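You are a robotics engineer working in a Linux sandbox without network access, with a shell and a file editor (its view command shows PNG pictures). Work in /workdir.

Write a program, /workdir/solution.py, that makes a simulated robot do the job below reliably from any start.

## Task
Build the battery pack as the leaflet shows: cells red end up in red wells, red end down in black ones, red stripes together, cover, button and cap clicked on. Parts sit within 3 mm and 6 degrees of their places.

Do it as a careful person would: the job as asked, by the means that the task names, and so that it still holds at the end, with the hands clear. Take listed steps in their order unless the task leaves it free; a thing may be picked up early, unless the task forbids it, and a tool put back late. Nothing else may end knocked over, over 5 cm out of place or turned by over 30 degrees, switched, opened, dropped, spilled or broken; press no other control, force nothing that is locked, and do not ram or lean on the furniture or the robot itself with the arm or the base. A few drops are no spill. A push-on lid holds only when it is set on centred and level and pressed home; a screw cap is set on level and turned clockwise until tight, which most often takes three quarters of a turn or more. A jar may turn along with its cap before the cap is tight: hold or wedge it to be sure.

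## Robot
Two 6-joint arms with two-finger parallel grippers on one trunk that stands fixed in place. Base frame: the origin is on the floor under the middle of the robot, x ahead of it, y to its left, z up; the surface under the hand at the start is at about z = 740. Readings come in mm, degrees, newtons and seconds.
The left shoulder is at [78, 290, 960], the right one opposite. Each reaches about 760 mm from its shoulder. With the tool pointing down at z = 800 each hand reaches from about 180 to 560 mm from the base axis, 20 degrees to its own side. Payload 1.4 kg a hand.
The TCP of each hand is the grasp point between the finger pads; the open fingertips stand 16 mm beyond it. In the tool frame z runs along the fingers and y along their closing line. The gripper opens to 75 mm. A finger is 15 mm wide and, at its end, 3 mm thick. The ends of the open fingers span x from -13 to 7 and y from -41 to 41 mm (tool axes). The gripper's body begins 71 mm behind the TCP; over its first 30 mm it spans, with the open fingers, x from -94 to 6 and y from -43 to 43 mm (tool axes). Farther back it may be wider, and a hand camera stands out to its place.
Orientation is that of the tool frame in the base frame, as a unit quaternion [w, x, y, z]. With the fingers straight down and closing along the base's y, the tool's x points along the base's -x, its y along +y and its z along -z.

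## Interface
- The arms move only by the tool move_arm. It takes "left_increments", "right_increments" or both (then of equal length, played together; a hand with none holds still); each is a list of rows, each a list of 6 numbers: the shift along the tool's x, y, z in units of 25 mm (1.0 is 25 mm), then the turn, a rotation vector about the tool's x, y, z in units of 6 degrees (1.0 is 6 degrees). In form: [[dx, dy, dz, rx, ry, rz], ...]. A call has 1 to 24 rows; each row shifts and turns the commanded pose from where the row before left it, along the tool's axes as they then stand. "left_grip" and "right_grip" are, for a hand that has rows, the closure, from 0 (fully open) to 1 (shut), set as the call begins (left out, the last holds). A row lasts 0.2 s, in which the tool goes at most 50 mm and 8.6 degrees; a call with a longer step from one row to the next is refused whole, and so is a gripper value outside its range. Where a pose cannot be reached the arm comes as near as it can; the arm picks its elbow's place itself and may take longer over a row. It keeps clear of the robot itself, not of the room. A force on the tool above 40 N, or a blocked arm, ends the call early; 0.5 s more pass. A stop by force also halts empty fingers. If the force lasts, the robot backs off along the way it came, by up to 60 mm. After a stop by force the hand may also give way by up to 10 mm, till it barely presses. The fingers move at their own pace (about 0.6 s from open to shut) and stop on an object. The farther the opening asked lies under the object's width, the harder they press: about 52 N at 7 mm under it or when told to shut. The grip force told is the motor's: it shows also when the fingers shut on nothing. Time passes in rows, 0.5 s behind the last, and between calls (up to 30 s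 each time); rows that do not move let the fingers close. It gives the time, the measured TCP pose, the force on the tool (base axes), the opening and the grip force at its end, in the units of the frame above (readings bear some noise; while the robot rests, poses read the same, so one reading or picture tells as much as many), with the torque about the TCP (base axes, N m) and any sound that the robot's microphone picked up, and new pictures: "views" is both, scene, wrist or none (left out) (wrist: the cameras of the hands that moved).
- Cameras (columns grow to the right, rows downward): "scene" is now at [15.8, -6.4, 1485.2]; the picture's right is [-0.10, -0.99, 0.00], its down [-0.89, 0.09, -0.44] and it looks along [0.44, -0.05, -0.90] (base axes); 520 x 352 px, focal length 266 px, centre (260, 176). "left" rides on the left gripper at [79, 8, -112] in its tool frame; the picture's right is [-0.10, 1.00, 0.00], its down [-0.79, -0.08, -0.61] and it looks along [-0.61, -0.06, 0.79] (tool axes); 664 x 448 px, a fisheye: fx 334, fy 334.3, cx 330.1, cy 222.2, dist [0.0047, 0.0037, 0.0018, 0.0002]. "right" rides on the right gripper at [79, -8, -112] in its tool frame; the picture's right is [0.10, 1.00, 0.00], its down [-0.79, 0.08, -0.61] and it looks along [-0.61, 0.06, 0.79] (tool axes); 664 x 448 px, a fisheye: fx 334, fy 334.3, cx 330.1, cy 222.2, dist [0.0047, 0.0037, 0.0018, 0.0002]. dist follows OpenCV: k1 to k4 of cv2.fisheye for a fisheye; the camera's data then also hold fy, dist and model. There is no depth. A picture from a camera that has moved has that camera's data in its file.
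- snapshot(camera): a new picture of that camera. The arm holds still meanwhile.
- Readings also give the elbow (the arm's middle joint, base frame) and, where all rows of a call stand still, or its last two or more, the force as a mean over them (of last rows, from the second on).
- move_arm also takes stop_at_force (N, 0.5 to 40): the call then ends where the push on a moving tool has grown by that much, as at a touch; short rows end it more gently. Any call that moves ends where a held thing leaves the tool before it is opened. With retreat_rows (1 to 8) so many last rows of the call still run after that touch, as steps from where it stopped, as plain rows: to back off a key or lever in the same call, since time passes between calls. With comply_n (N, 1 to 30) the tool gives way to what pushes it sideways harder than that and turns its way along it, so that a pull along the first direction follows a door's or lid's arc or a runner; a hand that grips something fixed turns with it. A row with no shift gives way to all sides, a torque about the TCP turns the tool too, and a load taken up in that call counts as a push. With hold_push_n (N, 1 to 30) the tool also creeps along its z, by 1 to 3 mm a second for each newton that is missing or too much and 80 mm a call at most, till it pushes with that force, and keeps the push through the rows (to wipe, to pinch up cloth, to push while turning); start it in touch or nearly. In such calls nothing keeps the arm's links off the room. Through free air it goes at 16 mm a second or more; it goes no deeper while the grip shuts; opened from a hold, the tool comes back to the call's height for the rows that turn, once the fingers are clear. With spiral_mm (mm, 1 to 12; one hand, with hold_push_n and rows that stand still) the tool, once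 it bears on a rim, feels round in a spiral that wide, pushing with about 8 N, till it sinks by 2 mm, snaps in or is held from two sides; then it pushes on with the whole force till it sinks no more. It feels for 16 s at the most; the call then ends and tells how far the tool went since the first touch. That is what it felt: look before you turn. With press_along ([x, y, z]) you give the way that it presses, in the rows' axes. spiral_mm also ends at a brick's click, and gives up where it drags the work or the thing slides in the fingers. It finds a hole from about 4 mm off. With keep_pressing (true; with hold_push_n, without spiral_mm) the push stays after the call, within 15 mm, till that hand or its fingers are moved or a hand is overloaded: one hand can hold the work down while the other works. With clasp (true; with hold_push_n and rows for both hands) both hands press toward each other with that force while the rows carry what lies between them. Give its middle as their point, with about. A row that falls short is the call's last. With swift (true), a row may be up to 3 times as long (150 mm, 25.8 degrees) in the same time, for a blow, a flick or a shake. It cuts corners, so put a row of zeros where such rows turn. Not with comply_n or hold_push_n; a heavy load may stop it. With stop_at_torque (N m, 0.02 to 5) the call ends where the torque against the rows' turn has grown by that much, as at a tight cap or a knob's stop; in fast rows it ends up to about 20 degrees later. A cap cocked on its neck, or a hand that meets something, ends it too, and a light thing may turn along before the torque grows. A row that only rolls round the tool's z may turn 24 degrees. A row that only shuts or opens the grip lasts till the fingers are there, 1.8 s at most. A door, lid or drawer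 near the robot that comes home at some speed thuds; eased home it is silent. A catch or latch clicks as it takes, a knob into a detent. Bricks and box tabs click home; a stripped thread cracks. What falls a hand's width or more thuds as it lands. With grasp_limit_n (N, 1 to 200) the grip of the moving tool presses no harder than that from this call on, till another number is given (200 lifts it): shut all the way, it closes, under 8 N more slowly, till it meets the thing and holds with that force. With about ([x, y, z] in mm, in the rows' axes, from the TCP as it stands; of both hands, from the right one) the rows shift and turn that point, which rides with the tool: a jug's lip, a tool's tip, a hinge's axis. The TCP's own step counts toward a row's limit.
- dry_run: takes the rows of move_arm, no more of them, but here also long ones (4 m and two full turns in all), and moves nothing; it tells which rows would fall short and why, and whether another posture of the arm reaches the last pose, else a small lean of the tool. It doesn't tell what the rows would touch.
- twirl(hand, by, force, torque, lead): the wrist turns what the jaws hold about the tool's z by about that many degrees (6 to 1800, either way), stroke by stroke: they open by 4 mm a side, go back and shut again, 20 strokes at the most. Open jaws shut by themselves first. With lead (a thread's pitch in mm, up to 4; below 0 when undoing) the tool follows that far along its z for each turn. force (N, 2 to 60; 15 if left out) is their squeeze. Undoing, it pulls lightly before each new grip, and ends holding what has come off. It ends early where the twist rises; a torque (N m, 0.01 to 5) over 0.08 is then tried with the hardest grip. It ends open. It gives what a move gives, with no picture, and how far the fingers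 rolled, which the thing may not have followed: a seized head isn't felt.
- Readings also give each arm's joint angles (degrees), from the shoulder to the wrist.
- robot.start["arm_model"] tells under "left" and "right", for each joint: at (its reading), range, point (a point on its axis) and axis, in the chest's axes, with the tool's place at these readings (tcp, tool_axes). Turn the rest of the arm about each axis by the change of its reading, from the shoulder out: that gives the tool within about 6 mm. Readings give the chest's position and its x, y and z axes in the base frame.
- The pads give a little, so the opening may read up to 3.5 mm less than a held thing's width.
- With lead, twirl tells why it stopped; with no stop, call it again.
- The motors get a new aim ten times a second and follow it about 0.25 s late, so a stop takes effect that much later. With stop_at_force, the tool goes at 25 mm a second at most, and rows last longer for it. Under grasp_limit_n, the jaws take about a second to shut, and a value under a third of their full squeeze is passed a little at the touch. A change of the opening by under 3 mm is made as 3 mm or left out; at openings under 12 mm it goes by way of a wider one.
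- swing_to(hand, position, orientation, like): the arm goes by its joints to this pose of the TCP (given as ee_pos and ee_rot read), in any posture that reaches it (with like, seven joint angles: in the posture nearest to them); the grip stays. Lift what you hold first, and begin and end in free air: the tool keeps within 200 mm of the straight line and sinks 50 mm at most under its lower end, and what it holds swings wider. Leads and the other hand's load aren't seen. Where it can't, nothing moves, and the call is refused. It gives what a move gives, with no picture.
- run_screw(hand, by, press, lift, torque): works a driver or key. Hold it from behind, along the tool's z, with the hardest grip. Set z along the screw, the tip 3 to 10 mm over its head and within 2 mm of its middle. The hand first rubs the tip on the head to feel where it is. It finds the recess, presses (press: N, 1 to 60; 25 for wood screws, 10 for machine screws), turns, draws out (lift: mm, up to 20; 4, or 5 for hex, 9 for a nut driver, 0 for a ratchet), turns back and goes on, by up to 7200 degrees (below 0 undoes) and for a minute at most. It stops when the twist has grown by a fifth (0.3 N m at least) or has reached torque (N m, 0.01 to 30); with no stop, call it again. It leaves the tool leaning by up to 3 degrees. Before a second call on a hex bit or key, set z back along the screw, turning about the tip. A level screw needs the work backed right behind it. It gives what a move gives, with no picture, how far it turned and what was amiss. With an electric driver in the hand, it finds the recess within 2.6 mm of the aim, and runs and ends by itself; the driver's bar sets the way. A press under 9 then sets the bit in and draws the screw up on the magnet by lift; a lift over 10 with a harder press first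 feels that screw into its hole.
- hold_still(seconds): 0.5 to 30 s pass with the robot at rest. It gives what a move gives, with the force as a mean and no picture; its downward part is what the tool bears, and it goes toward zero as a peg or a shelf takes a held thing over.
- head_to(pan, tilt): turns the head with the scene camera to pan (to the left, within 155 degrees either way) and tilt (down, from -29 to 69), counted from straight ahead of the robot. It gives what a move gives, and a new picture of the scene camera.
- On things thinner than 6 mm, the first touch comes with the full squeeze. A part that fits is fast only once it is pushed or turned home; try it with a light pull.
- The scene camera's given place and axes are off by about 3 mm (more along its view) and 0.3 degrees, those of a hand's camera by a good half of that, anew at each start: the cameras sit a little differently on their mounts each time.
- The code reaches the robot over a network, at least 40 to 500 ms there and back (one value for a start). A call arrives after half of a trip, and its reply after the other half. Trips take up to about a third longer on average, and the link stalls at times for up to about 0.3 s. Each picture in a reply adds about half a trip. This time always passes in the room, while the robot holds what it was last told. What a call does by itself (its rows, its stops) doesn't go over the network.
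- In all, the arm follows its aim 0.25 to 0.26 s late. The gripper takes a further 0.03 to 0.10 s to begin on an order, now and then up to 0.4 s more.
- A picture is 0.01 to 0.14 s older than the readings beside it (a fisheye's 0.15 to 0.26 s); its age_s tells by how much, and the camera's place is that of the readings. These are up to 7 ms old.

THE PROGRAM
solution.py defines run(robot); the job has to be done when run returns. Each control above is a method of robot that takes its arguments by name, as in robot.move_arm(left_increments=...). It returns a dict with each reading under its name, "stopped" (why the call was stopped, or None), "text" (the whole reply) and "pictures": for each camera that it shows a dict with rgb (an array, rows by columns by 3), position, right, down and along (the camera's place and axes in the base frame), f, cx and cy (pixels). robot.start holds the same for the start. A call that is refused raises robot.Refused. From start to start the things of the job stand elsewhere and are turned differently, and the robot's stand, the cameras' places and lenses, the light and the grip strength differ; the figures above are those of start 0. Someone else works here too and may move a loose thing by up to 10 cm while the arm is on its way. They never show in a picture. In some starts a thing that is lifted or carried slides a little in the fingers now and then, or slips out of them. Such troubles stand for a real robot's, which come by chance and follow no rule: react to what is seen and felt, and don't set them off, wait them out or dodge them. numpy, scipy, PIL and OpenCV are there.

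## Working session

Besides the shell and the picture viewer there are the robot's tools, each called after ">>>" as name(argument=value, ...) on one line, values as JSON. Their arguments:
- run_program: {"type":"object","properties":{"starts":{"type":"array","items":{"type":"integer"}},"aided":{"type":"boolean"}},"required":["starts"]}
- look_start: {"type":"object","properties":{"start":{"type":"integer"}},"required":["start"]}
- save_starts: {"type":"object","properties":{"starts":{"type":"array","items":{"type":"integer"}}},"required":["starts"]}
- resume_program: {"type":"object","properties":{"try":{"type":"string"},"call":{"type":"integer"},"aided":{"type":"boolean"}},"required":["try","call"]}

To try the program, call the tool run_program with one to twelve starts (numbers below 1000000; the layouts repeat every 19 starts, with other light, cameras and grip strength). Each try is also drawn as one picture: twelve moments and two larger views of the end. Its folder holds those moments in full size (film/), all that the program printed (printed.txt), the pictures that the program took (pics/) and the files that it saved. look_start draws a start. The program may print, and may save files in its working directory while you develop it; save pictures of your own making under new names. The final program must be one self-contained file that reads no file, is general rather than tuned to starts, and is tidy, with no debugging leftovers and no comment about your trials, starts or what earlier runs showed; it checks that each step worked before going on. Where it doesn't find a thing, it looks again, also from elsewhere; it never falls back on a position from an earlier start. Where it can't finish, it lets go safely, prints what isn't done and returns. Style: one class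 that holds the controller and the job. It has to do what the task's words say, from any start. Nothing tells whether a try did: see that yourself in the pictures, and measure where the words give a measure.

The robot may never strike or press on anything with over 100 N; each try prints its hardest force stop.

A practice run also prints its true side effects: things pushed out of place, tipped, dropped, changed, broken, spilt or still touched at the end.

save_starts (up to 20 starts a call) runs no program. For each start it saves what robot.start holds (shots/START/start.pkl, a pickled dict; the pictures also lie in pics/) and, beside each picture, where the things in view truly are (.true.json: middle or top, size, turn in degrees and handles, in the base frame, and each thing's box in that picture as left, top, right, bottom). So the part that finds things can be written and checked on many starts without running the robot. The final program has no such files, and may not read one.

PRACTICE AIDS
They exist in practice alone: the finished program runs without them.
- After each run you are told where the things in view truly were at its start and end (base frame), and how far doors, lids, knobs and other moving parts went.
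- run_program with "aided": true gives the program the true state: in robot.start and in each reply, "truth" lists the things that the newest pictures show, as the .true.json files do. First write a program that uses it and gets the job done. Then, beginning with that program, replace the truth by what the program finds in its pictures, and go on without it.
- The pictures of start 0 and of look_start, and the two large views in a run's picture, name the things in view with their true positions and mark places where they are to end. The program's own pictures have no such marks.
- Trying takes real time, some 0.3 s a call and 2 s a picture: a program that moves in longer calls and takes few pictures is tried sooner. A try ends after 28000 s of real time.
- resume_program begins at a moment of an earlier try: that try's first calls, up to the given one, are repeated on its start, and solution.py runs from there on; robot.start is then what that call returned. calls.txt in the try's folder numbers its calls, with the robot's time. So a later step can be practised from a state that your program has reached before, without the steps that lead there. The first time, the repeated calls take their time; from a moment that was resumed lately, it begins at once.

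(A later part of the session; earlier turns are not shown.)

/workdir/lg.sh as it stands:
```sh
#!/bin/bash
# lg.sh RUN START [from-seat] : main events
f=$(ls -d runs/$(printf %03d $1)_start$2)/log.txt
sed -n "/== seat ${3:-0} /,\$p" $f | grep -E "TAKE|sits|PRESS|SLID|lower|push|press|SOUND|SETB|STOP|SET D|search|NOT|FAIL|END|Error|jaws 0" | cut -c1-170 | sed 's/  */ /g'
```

View /workdir/v/b.png

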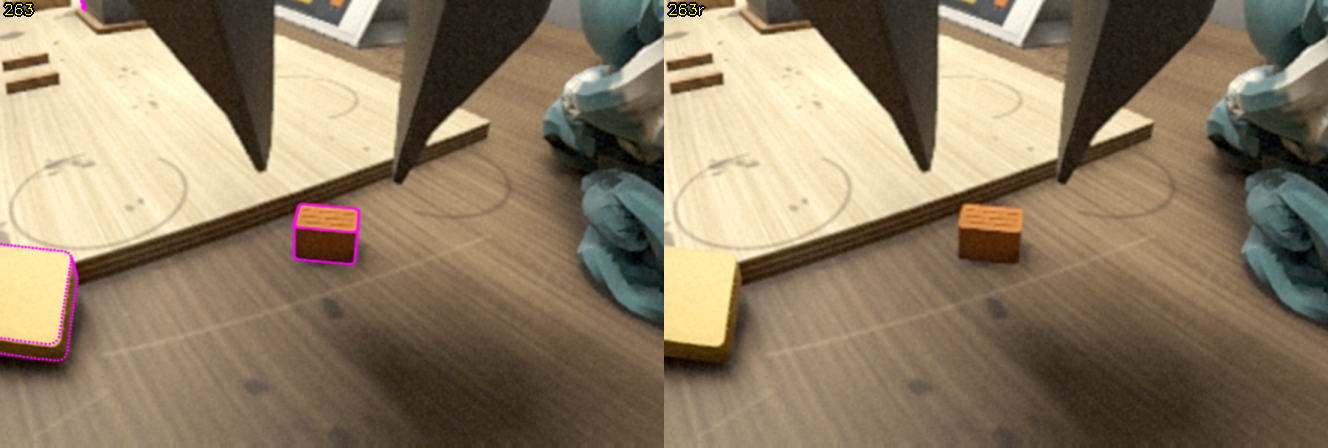

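View /workdir/v/a.png

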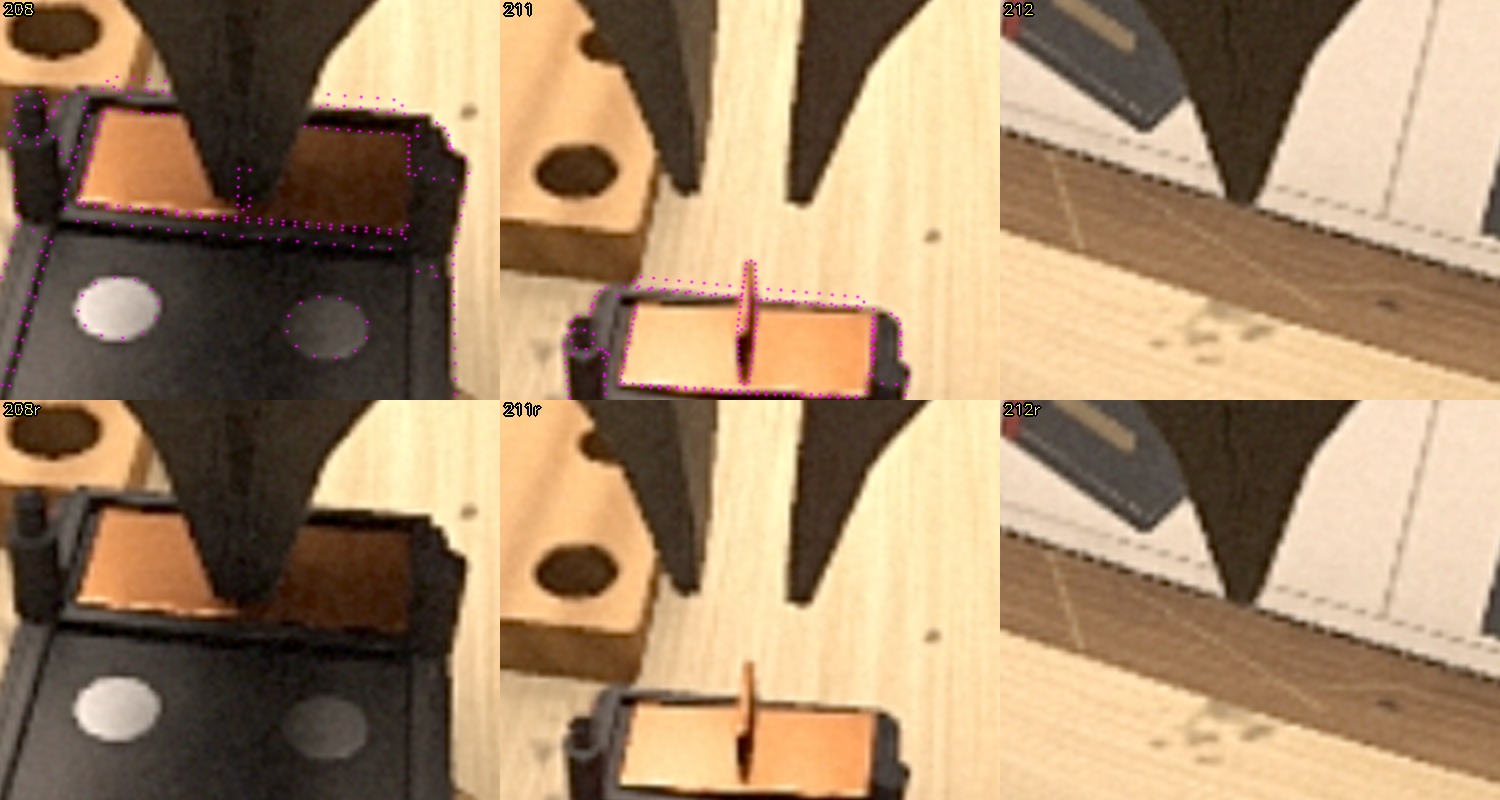

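```bash
cd /workdir; for s in 2 3 6 8 9 13 14 11 18; do echo "=== $s"; ./lg.sh 16 $s 0 | grep -vE "TAKE|jaws|lower True|sits True|SET D" | grep -v "no narrow" | head -24 | cut -c1-130; done 2>&1 | head -150
```

```text
=== 2
26 101s refit TRAY 0.79/89/0.34 [ 0.1 -0. 0.3 0.1 -0. 0.1] NOT SHOWN
27 103s refit TRAY 0.78/80/0.43 [ 0.1 -0.1 0.2 0.1 0. 0.1] NOT SHOWN
63 190s lower False height 22.2 off [ 3.1 -2. ]
64 196s push 4 N moved [ 1.3 2.4 -10.2 1.8 0.5 -0.1] F [ 8 -4 0]
111 314s look l 0.79/827 jump [1.8 0.6 0.1] held 0.69 [ 1.2 -0.1 -3.2 -0.3 -0.6 -0.4] SLID
114 322s look l 0.78/867 jump [0.1 0. 0.1] held 0.44 [ 3.9 0.4 -7.2 0.9 -0.1 -0.3] SLID
123 342s look l 0.84/762 jump [1.5 0.8 1.1] held 0.62 [ 0.5 0. -3.1 -0.2 -0.7 -0.3] SLID
125 348s lower False height 24.2 off [2.2 0.2]
126 355s push 4 N moved [-0.2 2.4 -9.3 0.9 1.6 0.2] F [1 0 0]
138 383s look l 0.75/610 jump [-0.3 -0.3 -0. ] held 0.52 [ 2.2 -0.2 -4.8 -0.7 -3.7 -0.2] SLID
197 532s lower False height 3.2 off [-1.1 1.3]
198 538s push 4 N moved [-3. 0.2 -3.1 -0.3 1.4 0. ] F [-3 0 1]
204 554s refit bar 0.29/193/1.00 [-1.3 -1.1 -0.3 0.1 0.3 1.3] NOT SHOWN
204 554s SETBACK the wide bus bar is not where it was
206 562s search: missing [] cpu 1
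215 590s lower False height 3.8 off [ 3.8 -0.2]
216 595s push 4 N moved [-0.8 1.8 -0.3 0.6 0.9 0.4] F [0 0 2]
219 601s lower False height 3.7 off [ 2.1 -0.9]
220 607s push 4 N moved [-0.9 2.9 -2.5 1.3 1. 0.4] F [-4 1 2]
280 768s refit TRAY 0.00/0/nan [0. 0. 0. 0. 0. 0.] NOT SHOWN
281 770s refit TRAY 0.00/0/nan [0. 0. 0. 0. 0. 0.] NOT SHOWN
287 788s push 15 N moved [-0.5 -0.2 0.2 -0.2 0.2 0.1] F [6 0 2]
288 790s SOUND snap
288 790s push 24 N moved [-0.1 0.5 -1.5 0.1 0.1 0.1] F [5 0 1]
=== 3
70 209s SETBACK the cell is not where it was
72 215s search: missing [] cpu 1
104 294s look l 0.73/889 jump [-0.1 0.2 0.4] held 0.55 [-7.6 0.1 -1.1 -0. -6.6 0.4] SLID
126 345s lower False height 21.5 off [ 0.5 -3.3]
127 352s push 4 N moved [ 2.9 1.6 -7.1 0.5 0.3 0.2] F [0 0 0]
176 467s lower False height 2.7 off [-1.7 -1.8]
177 473s push 4 N moved [ 0.3 -1.8 -2.7 -0. 0.6 -0.1] F [2 1 3]
191 505s lower False height 2.9 off [-0.4 1.5]
192 511s push 4 N moved [-2.3 -0.4 -2.6 -0.3 1.7 -0. ] F [0 0 1]
205 542s lower False height 3.7 off [-3.1 -1. ]
206 548s push 4 N moved [-0.7 -1.4 -2.7 -0.4 0.6 -0.3] F [0 0 1]
222 584s refit CARRIER 0.57/173/0.54 [ 0.4 0.6 -0.1 -0.1 -0. -0.1] NOT SHOWN
228 602s look r 0.90/40 jump [1.4 1.1 1.7] held 0.70 [-0.6 -3.5 0.8 3. -0. -0.3] SLID
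239 629s refit TRAY 0.00/0/nan [0. 0. 0. 0. 0. 0.] NOT SHOWN
240 631s refit TRAY 0.00/0/nan [0. 0. 0. 0. 0. 0.] NOT SHOWN
246 650s push 15 N moved [ 0.8 -1.1 0.2 0.1 -0.1 -0.2] F [ 0 -2 2]
247 653s SOUND snap
247 653s push 24 N moved [-0.7 -0.3 -1.1 0. -0. 0.2] F [2 2 1]
258 677s lower False height 4.4 off [0.5 1. ]
259 683s push 4 N moved [-2.4 -0.7 -3.2 0. 1.4 0.1] F [1 0 1]
261 688s SOUND snap
261 688s push 15 N moved [-0.8 0.1 -1.2 0. 0.4 0.3] F [-1 0 2]
274 718s SOUND snap
274 718s push 15 N moved [-1.1 0.9 -0.6 -0.2 -0.1 0.2] F [4 4 3]
=== 6
32 115s refit TRAY 0.83/124/0.53 [ 0.3 -0.1 -0.1 -0. 0. -0.5] NOT SHOWN
66 204s lower False height 21.9 off [ 0.9 -1.1]
67 210s push 4 N moved [ 1. 4.6 -10.7 -0.5 1.3 0.2] F [ 0 -1 1]
76 230s look l 0.88/884 jump [ 0.4 0.5 -0.3] held 0.66 [-2.1 -0.4 3.3 -0.1 0.2 1.3] SLID
186 518s lower False height 3.7 off [-0.7 -0.8]
187 524s push 4 N moved [-1. 0.8 -2.7 -1.1 0.7 0.2] F [-2 1 0]
188 526s look l 0.69/296 jump [-0.2 -0.4 -0.5] held 0.85 [-3.1 -0. 1.9 -0.1 2.9 -0.4] SLID
223 619s lower False height 3.2 off [-1. 0.2]
224 624s push 4 N moved [-1.3 -1.7 -2.7 -2.4 0.6 0.1] F [ 0 -1 2]
259 720s refit TRAY 0.00/0/nan [0. 0. 0. 0. 0. 0.] NOT SHOWN
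266 741s push 15 N moved [-0.1 0.4 0.1 0.2 0. 0.1] F [-1 0 2]
267 744s SOUND snap
267 744s push 24 N moved [-0.2 -0.5 -0.9 0. -0.2 0. ] F [ 3 -2 2]
279 772s lower False height 3.4 off [0.1 1.2]
280 778s push 4 N moved [-1.9 0.2 -2.7 0.4 0.7 -0.1] F [ 2 -2 2]
282 782s SOUND snap
282 782s push 15 N moved [-1. 0. -1.2 0.2 0.3 0.1] F [-2 2 1]
295 815s SOUND snap
295 815s push 15 N moved [-0.5 0.1 -0.7 -0. 0.1 0. ] F [ 2 -1 2]
299 823s END with 19 parts, cpu 149
=== 8
47 156s SETBACK the cell is not where it was
49 162s search: missing [] cpu 1
54 173s look l 0.83/380 jump [-0.2 1.2 -0.5] held 0.56 [-2.1 -0.4 1.7 -0. -1.4 0. ] SLID
67 206s look l 0.93/209 jump [-0.4 0.9 -0.1] held 0.56 [-6.9 -1.4 12. 1. -6.7 2.3] SLID
70 218s lower False height 20.7 off [ 0.3 -0.5]
71 224s push 4 N moved [-4.4 4.6 1. 1. 0.6 0. ] F [ 0 -1 3]
98 288s look l 0.72/592 jump [ 0.1 -0. -0.2] held 0.67 [ 0.5 0.6 -3.3 -0.4 0.6 -0.8] SLID
108 313s look l 0.76/974 jump [-0.6 -1.1 0.6] held 0.60 [ 6.9 0.9 -3.9 -0.6 4.2 0.3] SLID
110 319s lower False height 22.8 off [-0.1 -1.9]
111 325s push 4 N moved [-3. 1.9 -6.5 0.6 2.4 0.1] F [0 0 0]
112 327s look l 0.75/913 jump [-0.4 -0.9 -1. ] held 0.49 [-3.5 0.1 -2.4 0.1 -6. 0.2] SLID
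146 409s look l 0.74/633 jump [-0.2 -0.4 0.1] held 0.51 [ 2.9 0.3 -4.5 0.8 -1. -0.1] SLID
154 425s look l 0.81/741 jump [-0.1 0.3 -0.4] held 0.70 [ 0.1 -0.3 11.4 -0.1 -1.9 0.1] SLID
183 500s lower False height 2.6 off [-2.4 -0.4]
184 506s push 4 N moved [ 0.9 1.5 -0.2 0.5 0.3 0.2] F [1 2 4]
187 511s lower False height 3.2 off [-1.4 -1.4]
188 517s push 4 N moved [ 0.6 -0.6 -2.7 0.1 0.7 0.1] F [2 3 3]
213 575s lower False height 3.0 off [-1.7 -0.7]
214 581s push 4 N moved [ 1.1 1. -3.1 0.4 0.4 -0.5] F [-1 1 2]
236 633s look l 0.87/43 jump [1.1 0.1 1.3] held 0.61 [ 0.6 -3.9 4.6 2.8 0.5 -1.2] SLID
248 668s refit TRAY 0.00/0/nan [0. 0. 0. 0. 0. 0.] NOT SHOWN
249 670s refit TRAY 0.00/0/nan [0. 0. 0. 0. 0. 0.] NOT SHOWN
256 692s push 15 N moved [ 0.2 -0.5 0.3 -0.1 -0.1 -0. ] F [0 1 1]
257 695s push 24 N moved [ 0.9 -1.2 -0.4 -0.1 0.3 -0.1] F [-4 -4 -1]
=== 9
32 114s refit TRAY 0.57/118/0.11 [ 0.3 -0. 0.1 -0. 0. -0. ] NOT SHOWN
35 124s lower False height 169.1 off [14. 14.5]
37 131s push 4 N moved [-29.6 24.3 43.3 1.9 2.6 -0.1] F [-2 1 -2]
95 274s STOPPED move_arm stopped in row 7 (left hand): the held thing left the tool; the commanded pose is now the measured one | 
96 275s SETBACK the cell slipped out
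98 280s search: missing [] cpu 1
192 526s lower False height 2.5 off [-3. 0.1]
193 532s push 4 N moved [-1.3 -0.1 -0.2 -2.1 0.5 0.2] F [-2 -1 3]
196 537s lower False height 2.6 off [-2.1 0.1]
197 543s push 4 N moved [-0.8 -1.1 -0.7 -0.5 0.8 0.1] F [-6 -2 3]
200 549s lower False height 2.3 off [-3.2 1.5]
201 555s push 4 N moved [-0.2 -1.7 -0. -1.5 0.9 -0.2] F [-2 0 2]
204 560s lower False height 2.1 off [-5.4 -2.1]
205 567s push 4 N moved [ 1.3 -3. -0.1 -1.4 0.1 -0.1] F [0 1 4]
208 572s lower False height 2.3 off [-1.9 -1.1]
209 578s push 4 N moved [ 0.2 -2.9 -2.4 -2.4 0.5 -0.4] F [-1 -1 1]
233 636s lower False height 3.8 off [-3.6 0.4]
234 642s push 4 N moved [-1.4 -3.8 -2.6 -0.2 0.7 -0.1] F [6 1 2]
267 728s refit TRAY 0.00/0/nan [0. 0. 0. 0. 0. 0.] NOT SHOWN
268 731s refit TRAY 0.00/0/nan [0. 0. 0. 0. 0. 0.] NOT SHOWN
274 748s push 15 N moved [-0.1 0.4 0.2 -0.2 0.1 0.1] F [2 0 2]
275 751s SOUND snap
275 751s push 24 N moved [-0.5 1.6 -1.2 -0.2 0.1 0.2] F [-4 -1 1]
288 783s push 15 N moved [-0.3 1.3 0.6 -0. -0.1 0.1] F [1 1 2]
=== 13
25 93s refit TRAY 0.78/73/0.21 [-0.1 -0.2 0.6 -0.1 0. 0.1] NOT SHOWN
40 128s lower False height 20.8 off [-0.5 -0.9]
41 134s push 4 N moved [ 0.2 -0.4 -8.8 0.3 0.4 -0.1] F [ 0 0 -1]
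53 161s look l 0.79/736 jump [-0.4 -0.2 0.4] held 0.59 [-0.2 0.3 -3.8 0.3 1. -0. ] SLID
136 359s look l 0.81/631 jump [-0.3 -0. -0.1] held 0.57 [ 2.5 0.3 -6. 1.5 -2.6 1.2] SLID
174 451s lower False height 3.4 off [-0.6 -1.3]
175 457s push 4 N moved [-2. 2. -0.4 -1.1 1.2 0.1] F [-2 0 2]
178 462s lower False height 3.0 off [-2.4 0.6]
179 467s push 4 N moved [-1.9 -1.8 -2.8 -0.2 0.6 -0.1] F [-1 0 2]
204 527s lower False height 3.3 off [-4.4 -1.3]
205 533s push 4 N moved [ 0.1 -4. -2.8 -0.1 0.9 -0.7] F [1 1 1]
241 627s refit TRAY 0.00/0/nan [0. 0. 0. 0. 0. 0.] NOT SHOWN
242 629s refit TRAY 0.00/0/nan [0. 0. 0. 0. 0. 0.] NOT SHOWN
250 646s refit TRAY 0.00/0/nan [0. 0. 0. 0. 0. 0.] NOT SHOWN
250 646s PRESS ON
254 658s push 15 N moved [ 0.5 1.1 0.1 0.1 0.3 -0. ] F [ 2 -2 3]
255 661s SOUND snap
255 661s push 24 N moved [ 0.2 0.3 -1.2 -0.3 0.2 0.1] F [ 3 -2 3]
266 688s SOUND snap
266 688s push 15 N moved [ 0.4 -0.1 -0.4 -0. -0.1 0. ] F [4 4 2]
279 717s SOUND snap
279 717s push 15 N moved [ 0.9 -2. -1.3 -0.1 -0.2 -0.2] F [-4 -4 0]
283 726s END with 19 parts, cpu 142
=== 14
26 99s refit TRAY 0.69/116/0.11 [ 0.1 0. 0.2 0. 0. -0. ] NOT SHOWN
27 101s refit TRAY 0.80/109/0.35 [ 0.1 0.1 0.2 0. 0. -0. ] NOT SHOWN
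64 189s lower False height 22.3 off [ 1.7 -1.7]
65 195s push 4 N moved [ 1.2 3. -10.7 0. 1.1 -0.1] F [-2 2 0]
```

```bash
cd /workdir; cat src/f_find.py | sed -n 1,253p
```

```text
# ---------------------------------------------------------------- finding things

def find_bench(view, board_z):
    """The bench's frame, which lies in the nest, from a picture of the head camera."""
    pixel = 4.0
    xs, ys = np.arange(-50, 950, pixel), np.arange(-850, 850, pixel)
    plane = np.stack([*np.meshgrid(xs, ys, indexing="ij"), np.full((len(xs), len(ys)), board_z)], -1)

    def detail(image):
        image = np.log(image.astype(np.float32) + 20)
        return np.tanh(4 * (cv2.GaussianBlur(image, (0, 0), 1) - cv2.GaussianBlur(image, (0, 0), 6)))

    seen = detail(sample(smoothed(view, 0.6), project(view, plane)))
    around = np.stack([*np.meshgrid(np.arange(-260, 261, pixel), np.arange(-460, 461, pixel), indexing="ij")], -1)
    rays = unit(np.c_[around.reshape(-1, 2), np.full(around[..., 0].size, -3000.0)])
    fits = []
    for yaw in range(-105, -74, 5):
        things = [thing(shape, turn("z", yaw)) for shape in (GROUND, BENCH, TRAY)]
        drawn = detail(cast(things, 3000 * UP, rays).colour.reshape(*around.shape[:2], 3))
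        _, score, _, (column, row) = cv2.minMaxLoc(cv2.matchTemplate(seen, drawn, cv2.TM_CCOEFF_NORMED))
        fits.append((score, shift(xs[row] + 260, ys[column] + 460, board_z) @ turn("z", yaw)))
    T = max(fits, key=lambda fit: fit[0])[1]
    return fit_things([thing(BENCH, T), thing(TRAY, T)], [view], [thing(GROUND, T)], spread(8, 8, 3, 0.01, 0.01, 2), True)


def find_leaflet(view, bench):
    """The leaflet stands on the table behind the board."""
    fits = [fit_things([thing(LEAFLET, bench @ shift(x, 185, -BOARD_HEIGHT + 4) @ turn("z", 90))], [view],
                       [thing(GROUND, bench)], spread(20, 25, 1, 0.5, 0.5, 5), True) for x in range(-120, 121, 60)]
    return max(fits, key=lambda fit: fit.support)


def find_camera(view, marks, others, cov):
    """A camera's pose from things whose poses are known; while the arm is little known, the search starts from many guesses."""
    doubt = np.sqrt(np.trace(cov[3:, 3:]))
    if doubt < 1.5:
        fit = fit_camera(view, marks, others, cov, doubt > 0.6)
        if fit.support > 0.68:
            return fit
        wider = fit_camera(view, marks, others, cov + spread(2, 2, 2, 0.5, 0.5, 0.5), True, (8, 5, 3))
        return wider if wider.support > fit.support + 0.05 else fit
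    guess, fits = view.pose, []
    for twist in np.random.default_rng(0).multivariate_normal(np.zeros(6), cov, 40) * (np.arange(40) > 0)[:, None]:
        fits.append(fit_camera(from_elsewhere(view, moved(guess, twist)), marks, others, cov, True, (8, 5, 3)))
        if len(fits) > 2 and max(fit.support for fit in fits) > 0.75:
            break
    return max(fits, key=lambda fit: fit.support)


def balance(view, things):
    """Sets a view's gain so that the board, or else the table, shows its usual colour."""
    height, width = view.rgb.shape[:2]
    pixels = np.stack(np.meshgrid(np.arange(8, width, 16), np.arange(8, height, 16)), -1).reshape(-1, 2)
    pixels = pixels[in_picture(view, pixels)]
    hit = cast([*things, *view.blockers], view.pose[:3, 3], rays_through(view, pixels))
    for colour in (BOARD, TABLE):
        on_it = pixels[(abs(hit.colour - colour) < 1).all(1) & (hit.depth < 900)]
        if len(on_it) > 25:
            seen = np.percentile(view.rgb[on_it[:, 1], on_it[:, 0]], 60, axis=0)
            view.gain = (np.array(colour) / np.maximum(seen, 10)).astype(np.float32)
            return


# ---------------------------------------------------------------- finding loose parts

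UNLIKE = 5.0  # the most that a pixel can differ from a tone
TABLE_TOP = np.stack(np.meshgrid(np.arange(-530, 641, 5), np.arange(-230, 251, 5)), -1)  # in the bench's frame


def tone(rgb):
    """A colour as two hues and a brightness, each in units of its usual scatter."""
    r, g, b = np.moveaxis(np.log(np.asarray(rgb, np.float32) + 12), -1, 0)
    return np.stack([(r - g) / 0.1, (g - b) / 0.15, g / 0.45], -1)


def mismatch(seen, expected, shiny=False):
    """How unlike two tones are, with allowance for glare."""
    change, to_white = seen - expected, tone((255, 255, 250)) - expected
    glare = np.clip((change * to_white).sum(-1) / (to_white ** 2).sum(-1), 0, np.where(shiny, np.float32(1), np.float32(0.3)))
    return np.minimum(0.5 * ((change - glare[..., None] * to_white) ** 2).sum(-1) + 2.5 * glare, UNLIKE)


def presence(part, view, others):
    """The share of a part's pixels that look more like it than like what is behind it; nan if too little shows."""
    corners = project(view, apply(part.pose, part.model.corners))
    pixels = np.stack(np.meshgrid(*np.linspace(corners.min(0), corners.max(0), 30).T), -1).reshape(-1, 2)
    pixels = pixels[in_picture(view, pixels)]
    rays, rest = rays_through(view, pixels), [*others, *view.blockers]
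    there, gone = (cast(things, view.pose[:3, 3], rays) for things in ([part, *rest], rest))
    seen = tone(smoothed(view, 0.6)[tuple(pixels.round().astype(int).T[::-1])])
    unlike_it, unlike_behind = (mismatch(seen, tone(hit.colour), hit.shiny) for hit in (there, gone))
    may_glare = there.shiny & (unlike_behind <= unlike_it) & (unlike_it < 3.5)
    telling = (there.thing == 0) & (mismatch(tone(there.colour), tone(gone.colour)) > 1.2) & ~may_glare
    return np.mean((unlike_it < unlike_behind)[telling]) if telling.sum() > 60 else np.nan


def level_at(bench, points):
    """The height of the board or the table under points."""
    on_board = (abs(apply(inv(bench), points)[..., :2] - BOARD_MIDDLE) < np.divide(BOARD_SIZE, 2)).all(-1)
    return bench[2, 3] - BOARD_HEIGHT * ~on_board


def settled(poses, size, bench):
    """Level boxes of this size, let down onto the board, the table, or the board's edge."""
    local = apply(inv(bench), poses[:, :3, 3])[:, :2] - BOARD_MIDDLE
    beyond = (local - local.clip(-np.divide(BOARD_SIZE, 2), np.divide(BOARD_SIZE, 2))) @ bench[:3, :2].T
    half = abs(np.einsum("ni,nij->nj", unit(beyond), poses[:, :3, :3])) @ size / 2
    slope = np.where(length(beyond) < half, np.minimum(BOARD_HEIGHT / (length(beyond) + half + 1e-6), 0.6), 0)
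    drop = level_at(bench, poses[:, :3, 3]) + half * slope + size[2] / 2 - poses[:, 2, 3]
    return moved(poses, np.c_[drop[:, None] * UP, np.cross(UP, unit(beyond)) * np.degrees(np.arcsin(slope))[:, None]])


def unexplained(view, known):
    """A half-size picture: its tones, how ill the known things explain them, and how far off those things are."""
    seen = tone(smoothed(view, 0.8)[::2, ::2])
    pixels = np.stack(np.meshgrid(np.arange(0, view.rgb.shape[1], 4), np.arange(0, view.rgb.shape[0], 4)), -1)
    things = [*known, *view.blockers]
    hit = cast(things, view.pose[:3, 3], rays_through(view, pixels.reshape(-1, 2)))
    motley = np.array([t.model in (LEAFLET, SURROUNDINGS, STAND, PALM) for t in things] + [True])[hit.thing]
    maps = np.c_[tone(hit.colour), hit.shiny, motley, hit.depth.clip(0, 3000)].reshape(*pixels.shape[:2], 6)
    maps = np.pad(maps.repeat(2, 0).repeat(2, 1), ((2, 2), (2, 2), (0, 0)), "edge").astype(np.float32)
    height, width = seen.shape[:2]
    near = [maps[i:i + height, j:j + width] for i, j in ((2, 2), (1, 1), (1, 4), (4, 1), (4, 4))]
    misfit = np.min([np.minimum(mismatch(seen, m[..., :3], m[..., 3] > 0), UNLIKE - 4.2 * m[..., 4]) for m in near], 0)
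    misfit = np.minimum(misfit, mismatch(seen, tone(TEAL)) + 1)
    depth = np.where(in_picture(view, np.indices((height, width)).transpose(1, 2, 0)[..., ::-1] * 2), near[0][..., 5], 0)
    return Record(view=view, image=np.dstack([seen, misfit]).astype(np.float32), depth=depth.astype(np.float32))


def read_off(evidence, points):
    """The tone and the misfit at points, given in two axes, and whether each point is in sight."""
    pixels = project(evidence.view, points) / 2
    values = sample(evidence.image, pixels)
    return values[..., :3], values[..., 3], length(points - evidence.view.pose[:3, 3]) < sample(evidence.depth, pixels) + 7


def skin(shape, rest):
    """Points all over a part that rests this way round, with their outward directions and tones."""
    low, high = apply(rest, shape.corners).min(0), apply(rest, shape.corners).max(0)
    rest, size = pose(-(low + high) / 2) @ rest, high - low
    filled = Record(**{**vars(shape), "solids": [Record(**{**vars(s), "holes": ()}) for s in shape.solids]})
    step, columns = np.sqrt((size[0] * size[1] + 2 * size[2] * size[:2].sum()) / 150), []
    for normal in np.vstack([np.eye(3), -np.eye(3)[:2]]):
        counts = np.where(normal == 0, np.ceil(size / step), 1).astype(int)
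        grid = (np.indices(counts).reshape(3, -1).T + 0.5) / counts * size - size / 2
        rays = unit(grid - 3000 * normal)
        outer, inner = (cast([thing(m, rest)], 3000 * normal, rays) for m in (filled, shape))
        k = np.flatnonzero(inner.thing == 0)
        area = np.prod((size / counts)[normal == 0])
        columns.append((3000 * normal + rays[k] * outer.depth[k, None], np.tile(area * normal, (len(k), 1)),
                        tone(inner.colour[k]), inner.shiny[k]))
    points, normals, tones, shiny = (np.concatenate(c) for c in zip(*columns))
    alike, share, main = mismatch(tones[:, None], tones) < 0.7, length(normals) * (0.4 + (normals[:, 2] > 0)), []
    share /= share.sum()
    while (alike @ share).max() > 0.15:
        main.append((alike @ share).argmax())
        share[alike[main[-1]]] = 0
    return Record(rest=rest, size=size, points=points, normals=normals, tones=tones, shiny=shiny, main=main)


def colour_gain(surface, poses, evidences):
    """By how much a part at each of the poses would explain the pictures better, and the area of it in sight."""
    points, gain, area = apply(poses, surface.points), 0, 0
    for evidence in evidences:
        seen, misfit, in_sight = read_off(evidence, points)
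        toward = unit(apply(inv(poses), evidence.view.pose[:3, 3]))
        weight = np.maximum(toward @ surface.normals.T, 0) * in_sight / len(evidences)
        gain += (weight * np.clip(misfit - mismatch(seen, surface.tones, surface.shiny), -3, 3)).sum(1)
        area += weight.sum(1)
    return gain, area


def likely_spots(surfaces, evidences, bench, count):
    """Where on the table top the pictures show a part's colours."""
    floor = apply(bench, np.dstack([TABLE_TOP, np.zeros(TABLE_TOP.shape[:2])]))
    floor[..., 2], best = level_at(bench, floor), -np.inf
    for surface in surfaces[::2]:
        total, weight = 0, 0.3
        for evidence in evidences:
            points = floor + UP * (surface.size[2] / 2 + surface.points[:, 2].mean())
            seen, misfit, in_sight = read_off(evidence, points)
            share = in_sight * (300 / length(points - evidence.view.pose[:3, 3])).clip(0, 1) ** 4
            fit = np.min([mismatch(seen, surface.tones[k], surface.shiny[k]) for k in surface.main], 0)
            total, weight = total + share * np.clip(misfit - fit, -2, 3), weight + share
        best = np.maximum(best, cv2.GaussianBlur(total / weight, (0, 0), surface.size[:2].min() / 20))
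    spots = []
    while len(spots) < count and best.max() > 0.25:
        spots.append(floor[np.unravel_index(best.argmax(), best.shape)])
        best[length((floor - spots[-1])[..., :2]) < max(17, 0.55 * surfaces[0].size[:2].max())] = 0
    return spots


def colour_pose(surface, spot, evidences, bench, count=120):
    """The pose near a spot at which a part's colours best explain the pictures: first at rest, then free."""
    rng, reach = np.random.default_rng(0), 0.2 * surface.size[:2].max()
    best = pose(spot) @ turn("z", np.arange(0, 360, 15))
    for shrink, free in ((1, 0), (0.7, 0), (0.5, 0), (0.3, 0), (0.3, 1), (0.2, 0.7), (0.13, 0.45), (0.08, 0.3), (0.05, 0.2)):
        twists = rng.standard_normal((count, 6)) * [reach * shrink, reach * shrink, 4 * free, 9 * free, 9 * free, 20 * shrink]
        poses = moved(best[np.arange(count) % len(best)], twists)
        poses[::4] = poses[::4] @ turn("z", 90 * rng.integers(1, 4, count // 4))
        if not free:
            poses = settled(pose(poses[:, :3, 3]) @ turn("z", heading(poses[:, :3, 0])), surface.size, bench)
        poses = np.vstack([poses, best[:3]]) if shrink < 1 else poses
        gain, area = colour_gain(surface, poses, evidences)
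        order = np.argsort(-gain * (0.97 + 0.03 * (poses[:, 2, 2] > 0.9999)))[:int(3 + 12 * shrink)]
        best = poses[order]
    return Record(pose=best[0] @ surface.rest, gain=gain[order[0]], area=area[order[0]])


def nearest_evidence(evidences, point, count=5):
    """The pictures that show a point from nearest by."""
    around = point + np.array([[(0, 0, 0), (15, 0, 0), (-15, 0, 0), (0, 15, 0), (0, -15, 0)]])
    showing = [e for e in evidences if read_off(e, around)[2].mean() > 0.5]
    return sorted(showing, key=lambda e: length(e.view.pose[:3, 3] - point))[:count]


def overlap(a, b):
    """Whether two things would have to share room."""
    return any(distance_to(apply(s.pose, 0.7 * s.model.points[::3] + 0.3 * s.model.middle), [t], 5).min() < -1
               or length(apply(s.pose, s.model.middle) - apply(t.pose, t.model.middle)) < 12 for s, t in ((a, b), (b, a)))


def resting_pose(shape, T, views, known, bench):
    """A loose part's pose by its edges. It lies level on the board or the table unless they clearly say otherwise."""
    free = fit_things([thing(shape, T)], views, known, spread(3, 3, 3, 5, 5, 5), True, (4, 3))
    middle, axes = apply(free.pose, shape.middle), np.vstack([free.pose[:3, :3].T, -free.pose[:3, :3].T])
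    top = axes[axes[:, 2].argmax()]
    T = moved(free.pose @ pose(shape.middle), np.r_[0, 0, 0, unit(np.cross(top, UP)) * angle_between(top, UP)]) @ pose(-shape.middle)
    T[2, 3] += level_at(bench, middle) - apply(T, shape.corners)[:, 2].min()
    level = fit_things([thing(shape, T)], views, known, spread(2, 2, 0.4, 0.1, 0.1, 4), True, (4, 3))
    return level if level.support > free.support - 0.04 and angle_between(top, UP) < 8 or level.support > free.support else free


def find_parts(wanted, views, known, bench, any_rest=False):
    """Looks for parts all over the table top. wanted lists one model for each part."""
    evidences, guesses, found = [unexplained(view, known) for view in views], [], []
    for shape in {id(shape): shape for shape in wanted}.values():
        surfaces = [skin(shape, rest) for rest in shape.rests + shape.odd_rests * any_rest]
        for spot in likely_spots(surfaces, evidences, bench, sum(w is shape for w in wanted) + 4):
            near = nearest_evidence(evidences, spot + UP * shape.high[2] * 0.7)
            guesses += [Record(shape=shape, views=[e.view for e in near], **vars(colour_pose(surface, spot, near, bench)))
                        for surface in surfaces if near]
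    for guess in sorted(guesses, key=lambda guess: -guess.gain):
        part = thing(guess.shape, guess.pose)
        missing = sum(w is guess.shape for w in wanted) - sum(t.model is guess.shape for t in found)
        if missing and guess.gain > 0.4 * guess.area and not any(overlap(part, t) for t in found):
            fit = max((resting_pose(guess.shape, guess.pose @ T, guess.views[:4], known + found, bench)
                       for T in guess.shape.lookalikes), key=lambda fit: fit.support)
            if fit.support > 0.56:
                found.append(thing(guess.shape, fit.pose))
    return found
```

```bash
cd /workdir; cat src/d_vision.py; sed -n '/^30 /,/^42 /p' runs/016_start9/log.txt | cut -c1-150; sed -n '/^9[3-9] /p' runs/016_start9/log.txt | cut -c1-150
```

```text
# ---------------------------------------------------------------- pictures

def make_view(picture, camera_pose=None):
    """A picture with its lens and camera pose; x of that pose is right, y down, z ahead."""
    given = Rotation.from_matrix(np.array([picture["right"], picture["down"], picture["along"]]).T)
    given = pose(picture["position"], given.as_matrix())
    fisheye = picture.get("model") == "fisheye"
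    return Record(rgb=np.asarray(picture["rgb"], np.uint8), given=given,
                  pose=given if camera_pose is None else camera_pose, gain=np.ones(3, np.float32),
                  focal=np.array([picture["f"], picture.get("fy", picture["f"])]),
                  centre=np.array([picture["cx"], picture["cy"]]) - PIXEL_OFFSET[fisheye],
                  dist=np.array(picture["dist"]) if fisheye else None, blockers=[])


PIXEL_OFFSET = {True: 0.0, False: 0.5}


def lens_factor(view, theta):
    k, t2 = view.dist, theta * theta
    return 1 + t2 * (k[0] + t2 * (k[1] + t2 * (k[2] + t2 * k[3])))


def project(view, points):
    p = (points - view.pose[:3, 3]) @ view.pose[:3, :3]
    if view.dist is None:
        scale = 1 / np.maximum(p[..., 2], 1.0)
    else:
        r = np.hypot(p[..., 0], p[..., 1]) + 1e-9
        theta = np.arctan2(r, p[..., 2])
        scale = theta * lens_factor(view, np.minimum(theta, 1.5)) / r
    return p[..., :2] * scale[..., None] * view.focal + view.centre


def rays_through(view, pixels):
    p = (pixels - view.centre) / view.focal
    if view.dist is None:
        return unit(np.c_[p, np.ones(len(p))]) @ view.pose[:3, :3].T
    theta = r = np.hypot(p[:, 0], p[:, 1]) + 1e-9
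    for _ in range(4):
        theta = r / lens_factor(view, theta)
    return np.c_[p * (np.sin(theta) / r)[:, None], np.cos(theta)] @ view.pose[:3, :3].T


def in_picture(view, pixels, border=3):
    height, width = view.rgb.shape[:2]
    inside = ((pixels > border) & (pixels < [width - 1 - border, height - 1 - border])).all(-1)
    return inside & (np.linalg.norm(pixels - view.centre, axis=-1) < 1.06 * view.focal[0]
                     if view.dist is not None else True)


def sample(image, pixels):
    """The image's values at pixels given as an array of two axes."""
    pixels = pixels.astype(np.float32)
    return cv2.remap(image, pixels[..., 0], pixels[..., 1], cv2.INTER_LINEAR, borderMode=cv2.BORDER_REPLICATE)


def smoothed(view, sigma):
    return cv2.GaussianBlur(view.rgb.astype(np.float32), (0, 0), sigma) * view.gain


def expected_edges(view, targets, others, most=900):
    """The edges of the targets that this view should show, with the change of colour across each."""
    eye, parts = view.pose[:3, 3], []
    for index, thing in enumerate(targets):
        m = thing.model
        facing = np.einsum("nij,nj->ni", m.normals, unit(apply(inv(thing.pose), eye) - m.points)) > 0
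        sharp = (m.normals[:, 0] * m.normals[:, 1]).sum(1) < 0.7
        k = np.flatnonzero((facing[:, 0] != facing[:, 1]) & (sharp | ~m.hollow) | sharp & (facing[:, 0] | m.hollow))
        parts.append((apply(thing.pose, m.points[k]), m.tangents[k] @ thing.pose[:3, :3].T, np.full(len(k), index), sharp[k]))
    points, tangents, owner, sharp = (np.concatenate(c) for c in zip(*parts))
    pixels = project(view, points)
    along = project(view, points + 0.1 * tangents) - pixels
    along_share = np.linalg.norm(along, axis=1) * np.linalg.norm(points - eye, axis=1) / (0.1 * view.focal[0])
    k = np.flatnonzero(in_picture(view, pixels) & (along_share > 0.2))
    if len(k) > 3 * most:
        k = np.sort(np.random.default_rng(0).choice(k, 3 * most, replace=False))
    points, pixels, owner, sharp, across = points[k], pixels[k], owner[k], sharp[k], unit(along[k])[:, ::-1] * [1, -1]
    things = [*targets, *others, *view.blockers]
    offsets = np.array([-1.5, -0.1, 0.1, 1.5])[:, None, None]
    hit = cast(things, eye, rays_through(view, (pixels + offsets * across).reshape(-1, 2)), len(targets))
    depth, met, colour = hit.depth.reshape(4, -1), hit.thing.reshape(4, -1), hit.colour.reshape(4, -1, 3)
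    gap = depth - np.linalg.norm(points - eye, axis=1)
    own = ((met[1:3] == owner) & (abs(gap[1:3]) < np.where(sharp, 1, 5) + depth[1:3].clip(0, 2000) / 250)).any(0)
    free = ((met == owner) | (gap > -4)).all(0)
    change, shiny = colour[3] - colour[0], hit.shiny.reshape(4, -1)[[0, 3]].any(0)
    contrast = np.linalg.norm(change, axis=1) / (np.linalg.norm(colour[3] + colour[0], axis=1) / 2 + 60)
    is_edge = np.linalg.norm(colour[2] - colour[1], axis=1) > 0.4 * np.linalg.norm(change, axis=1)
    k = np.flatnonzero(own & free & is_edge & (contrast > 0.09))
    return Record(points=points[k], pixels=pixels[k], across=across[k], change=unit(change[k]), shiny=shiny[k],
                  contrast=contrast[k], view=view)


def edge_motion(edges, pivot):
    """How the edges' pixels move with a twist of their things about the pivot."""
    view, arm = edges.view, edges.points - pivot
    by_shift = np.stack([project(view, edges.points + 0.01 * e) - edges.pixels for e in np.eye(3)], -1) / 0.01
    return np.concatenate([by_shift, np.radians(np.cross(arm[:, None], by_shift))], -1)


def edge_strength(edges, slope, brightness):
    """How well colour slopes, one row for each edge point, agree with the expected change."""
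    size = np.linalg.norm(slope, axis=-1)
    agreed = np.maximum(np.einsum("nkc,nc->nk", slope, edges.change), 0.25 * size)
    return np.where(edges.shiny[:, None], size, agreed) / (brightness + 60)


def edge_candidates(edges, reach):
    """The three likeliest places of each edge point along its normal: offsets and weights."""
    steps = np.arange(-reach - 1, reach + 1.1, 0.5)
    image, along = smoothed(edges.view, 0.6), edges.across[:, None, ::-1] * [1, -1]
    line = edges.pixels[:, None] + steps[:, None] * edges.across[:, None]
    profile = sum(sample(image, line + s * along) for s in (-1, 0, 1)) / 3
    slope = (profile[:, 3:] - profile[:, :-3]) / 1.5
    score = edge_strength(edges, slope, np.linalg.norm(profile[:, 3:] + profile[:, :-3], axis=-1) / 2)
    raw = np.linalg.norm(slope, axis=-1)
    raw = np.where(edges.shiny[:, None], raw, np.maximum(np.einsum("nkc,nc->nk", slope, edges.change), 0.25 * raw))
    before, here, after = raw[:, :-2], raw[:, 1:-1], raw[:, 2:]
    peak = np.where((here > before) & (here >= after), score[:, 1:-1], 0)
    fine = 0.25 * (before - after) / np.minimum(before - 2 * here + after, -1e-6)
    best = np.argsort(-peak, 1)[:, :3]
    offset = np.take_along_axis(steps[2:-3] + 0.25 + fine, best, 1)
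    strength = np.take_along_axis(peak, best, 1)
    usual = 0.012 + 0.06 * np.minimum(edges.contrast, 1)[:, None]
    return offset, strength ** 2 / (strength ** 2 + usual ** 2)


def rough_twist(all_edges, motions, centre, cov, rounds=4, count=700):
    """The twist, drawn from the given spread, that lays most edges on slopes of their pictures."""
    rng, root = np.random.default_rng(0), np.linalg.cholesky(cov + 1e-9 * np.eye(6))
    best, width = np.zeros(6), 1.0
    wobble = np.sqrt(np.mean(np.concatenate([((m @ root) ** 2).sum((1, 2)) for m in motions])))
    for _ in range(rounds):
        draws = best + width * rng.standard_normal((count, 6)) * (np.arange(count) > 0)[:, None]
        score = -0.01 * (draws ** 2).sum(1) * sum(min(len(m), 250) for m in motions) / 6
        sigma = float(np.clip(wobble * width / 6, 1.0, 4.0))
        for edges, motion in zip(all_edges, motions):
            k = np.unique(np.linspace(0, len(motion) - 1, 250).astype(int))
            image = smoothed(edges.view, sigma)
            at = edges.pixels[k, None] + np.einsum("nij,kj->nki", motion[k], centre + draws @ root.T)
            a, b = (sample(image, at + s * sigma * edges.across[k, None]) for s in (-1, 1))
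            strength = edge_strength(Record(change=edges.change[k], shiny=edges.shiny[k]), b - a,
                                     np.linalg.norm(a + b, axis=-1) / 2)
            score += (strength / (strength + 0.04 + 0.25 * edges.contrast[k, None])).sum(0)
        best, width = draws[score.argmax()], width * 0.45
    return centre + root @ best


def fit_twist(find_edges, start, cov, sign=1, search=False, reaches=(5, 3)):
    """Refines a pose by edges. find_edges(pose) lists the edges expected in each view at that pose.

    sign is 1 for the pose of a thing and -1 for that of the camera. The result tells the pose, what the
    edges alone know of it (information), its covariance and the share of edge points that were met.
    """
    T, prior = start, np.linalg.inv(cov)
    fit = Record(pose=T, information=np.zeros((6, 6)), cov=cov, support=0.0, count=0)
    for reach in ((None,) if search else ()) + tuple(reaches):
        all_edges = [e for e in find_edges(T) if len(e.points) > 2]
        if not all_edges:
            return fit
        motions = [sign * edge_motion(e, T[:3, 3]) for e in all_edges]
        home = twist_between(T, start)
        if reach is None:
            T = moved(T, rough_twist(all_edges, motions, home, cov))
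            continue
        J = np.concatenate([np.einsum("nij,ni->nj", m, e.across) for e, m in zip(all_edges, motions)])
        offset, weight = (np.concatenate(c) for c in zip(*[edge_candidates(e, reach) for e in all_edges]))
        trust = np.concatenate([np.full(len(m), min(1, 60 / len(m)) / 0.5 ** 2) for m in motions])
        step = np.zeros(6)
        for sigma in np.geomspace(reach / 1.6, 0.7, 8):
            share = weight * np.exp(-0.5 * ((offset - (J @ step)[:, None]) / sigma) ** 2)
            total = share.sum(1)
            share = share / (total + 0.05)[:, None] * weight * trust[:, None]
            information = (J * share.sum(1)[:, None]).T @ J
            step = np.linalg.solve(information + prior, J.T @ (share * offset).sum(1) + prior @ home)
        T = moved(T, step)
        met = (weight * (abs(offset - (J @ step)[:, None]) < 1.2)).max(1)
        fit = Record(pose=T, information=information, cov=np.linalg.inv(information + prior),
                     support=float(met.mean()), count=len(met))
    return fit


def fit_things(things, views, others, cov, search=False, reaches=(5, 3)):
    """The pose of a thing, and of any that move with it, from views whose cameras are known."""
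    middle = things[0].pose @ pose(things[0].model.middle)

    def find_edges(T):
        trial = [thing(t.model, T @ inv(middle) @ t.pose) for t in things]
        return [expected_edges(v, trial, others) for v in views]

    fit = fit_twist(find_edges, middle, cov, 1, search, reaches)
    fit.pose = fit.pose @ pose(-things[0].model.middle)
    return fit


def from_elsewhere(view, T):
    """The view with another guess of its camera's pose. What blocks the view rides with the camera."""
    blockers = [thing(b.model, T @ inv(view.pose) @ b.pose) for b in view.blockers]
    return Record(**{**vars(view), "pose": T, "blockers": blockers})


def fit_camera(view, marks, others, cov, search=False, reaches=(5, 3)):
    """The pose of a camera from things whose poses are known."""
    return fit_twist(lambda T: [expected_edges(from_elsewhere(view, T), marks, others)], view.pose, cov, -1, search, reaches)


30 108s   jaws 0.0 -> 48.8, 56 N
31 110s   glide miss [-1.3  0.8 -3.4] F [-6  1 -1]
31 110s   look l 0.94/78 jump [-1.7  0.6 -3.5] held 0.68 [-0.3  0.  -0.2 -0.1 -0.3  0.6]
31 110s INSERT 0
32 114s   look l 0.79/338 jump [-3.8  4.6 -1. ] held 0.73 [-0.3 -0.1 -0.1  0.  -0.3  0.8]
32 114s   refit TRAY 0.57/118/0.11 [ 0.3 -0.   0.1 -0.   0.  -0. ] NOT SHOWN
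33 117s   glide miss [ 33.  -26.   83.1] F [0 0 0]
33 117s   look l 0.94/396 jump [ 3.7 -3.7  3.8] held 0.73 [-0.  -0.1 -0.3  0.   0.5  0.9]
33 117s   refit TRAY 0.94/240/0.57 [-0.1  0.   0.2 -0.  -0.   0. ] 
35 124s   glide miss [11.7 -9.5 63.9] F [2 0 0]
35 124s   look l 0.95/389 jump [-0.4 -1.9  0.1] held 0.74 [ 0.1 -0.1 -0.3 -0.   0.8  1. ]
35 124s  lower False height 169.1 off [14.  14.5]
37 131s   push 4 N moved [-29.6  24.3  43.3   1.9   2.6  -0.1] F [-2  1 -2]
38 136s   glide miss [-1.  -0.1 -6.7] F [-5  4  0]
39 137s   glide miss [-1.6  0.7 -4.1] F [ 3 -3  0]
39 137s   look l 0.78/308 jump [-0.6  1.3 -0.3] held 0.71 [-0.1 -0.1 -0.2  0.   0.7  1. ]
39 137s   refit TRAY 0.79/101/nan [ 1.8  0.6  0.2 -0.   0.   0.3] 
40 141s   glide miss [-1.2  0.3  2.2] F [ 4 -3  2]
40 141s   look l 0.72/316 jump [-0.1 -0.2  0.8] held 0.68 [-0.2 -0.1 -0.2  0.   0.   0.9]
40 141s  lower True height -0.1 off [-0.1 -1.5]
42 144s   jaws 57.7 -> 57.9, 0 N
93 271s   glide miss [ 1.5 -0.7 -2.3] F [-1  0  1]
94 272s   jaws 0.0 -> 16.7, 56 N
95 274s STOPPED move_arm stopped in row 7 (left hand): the held thing left the tool; the commanded pose is now the measured one | 'clock: 274.2\nleft_
96 275s   glide miss [ 1.1 -0.8  1.6] F [0 1 0]
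96 275s SETBACK the cell slipped out
97 278s   look l 0.83/1038 jump [ 1.8  1.8 -1.2] 
98 280s   look l 0.84/948 jump [-0.8 -0.4 -1. ] 
98 280s search: missing [] cpu 1
98 280s TAKE cell left grasp 5 w 18 skew 0 seats True cost 2.2 [-429.4  -99.9  -12.4]
99 285s   look l 0.96/299 jump [-0.3 -2.9  2. ] 
99 285s   refit CELL 0.84/226/0.97 [ 0.9  0.1 -0.5 -0.  -1.1  0.9] 
```

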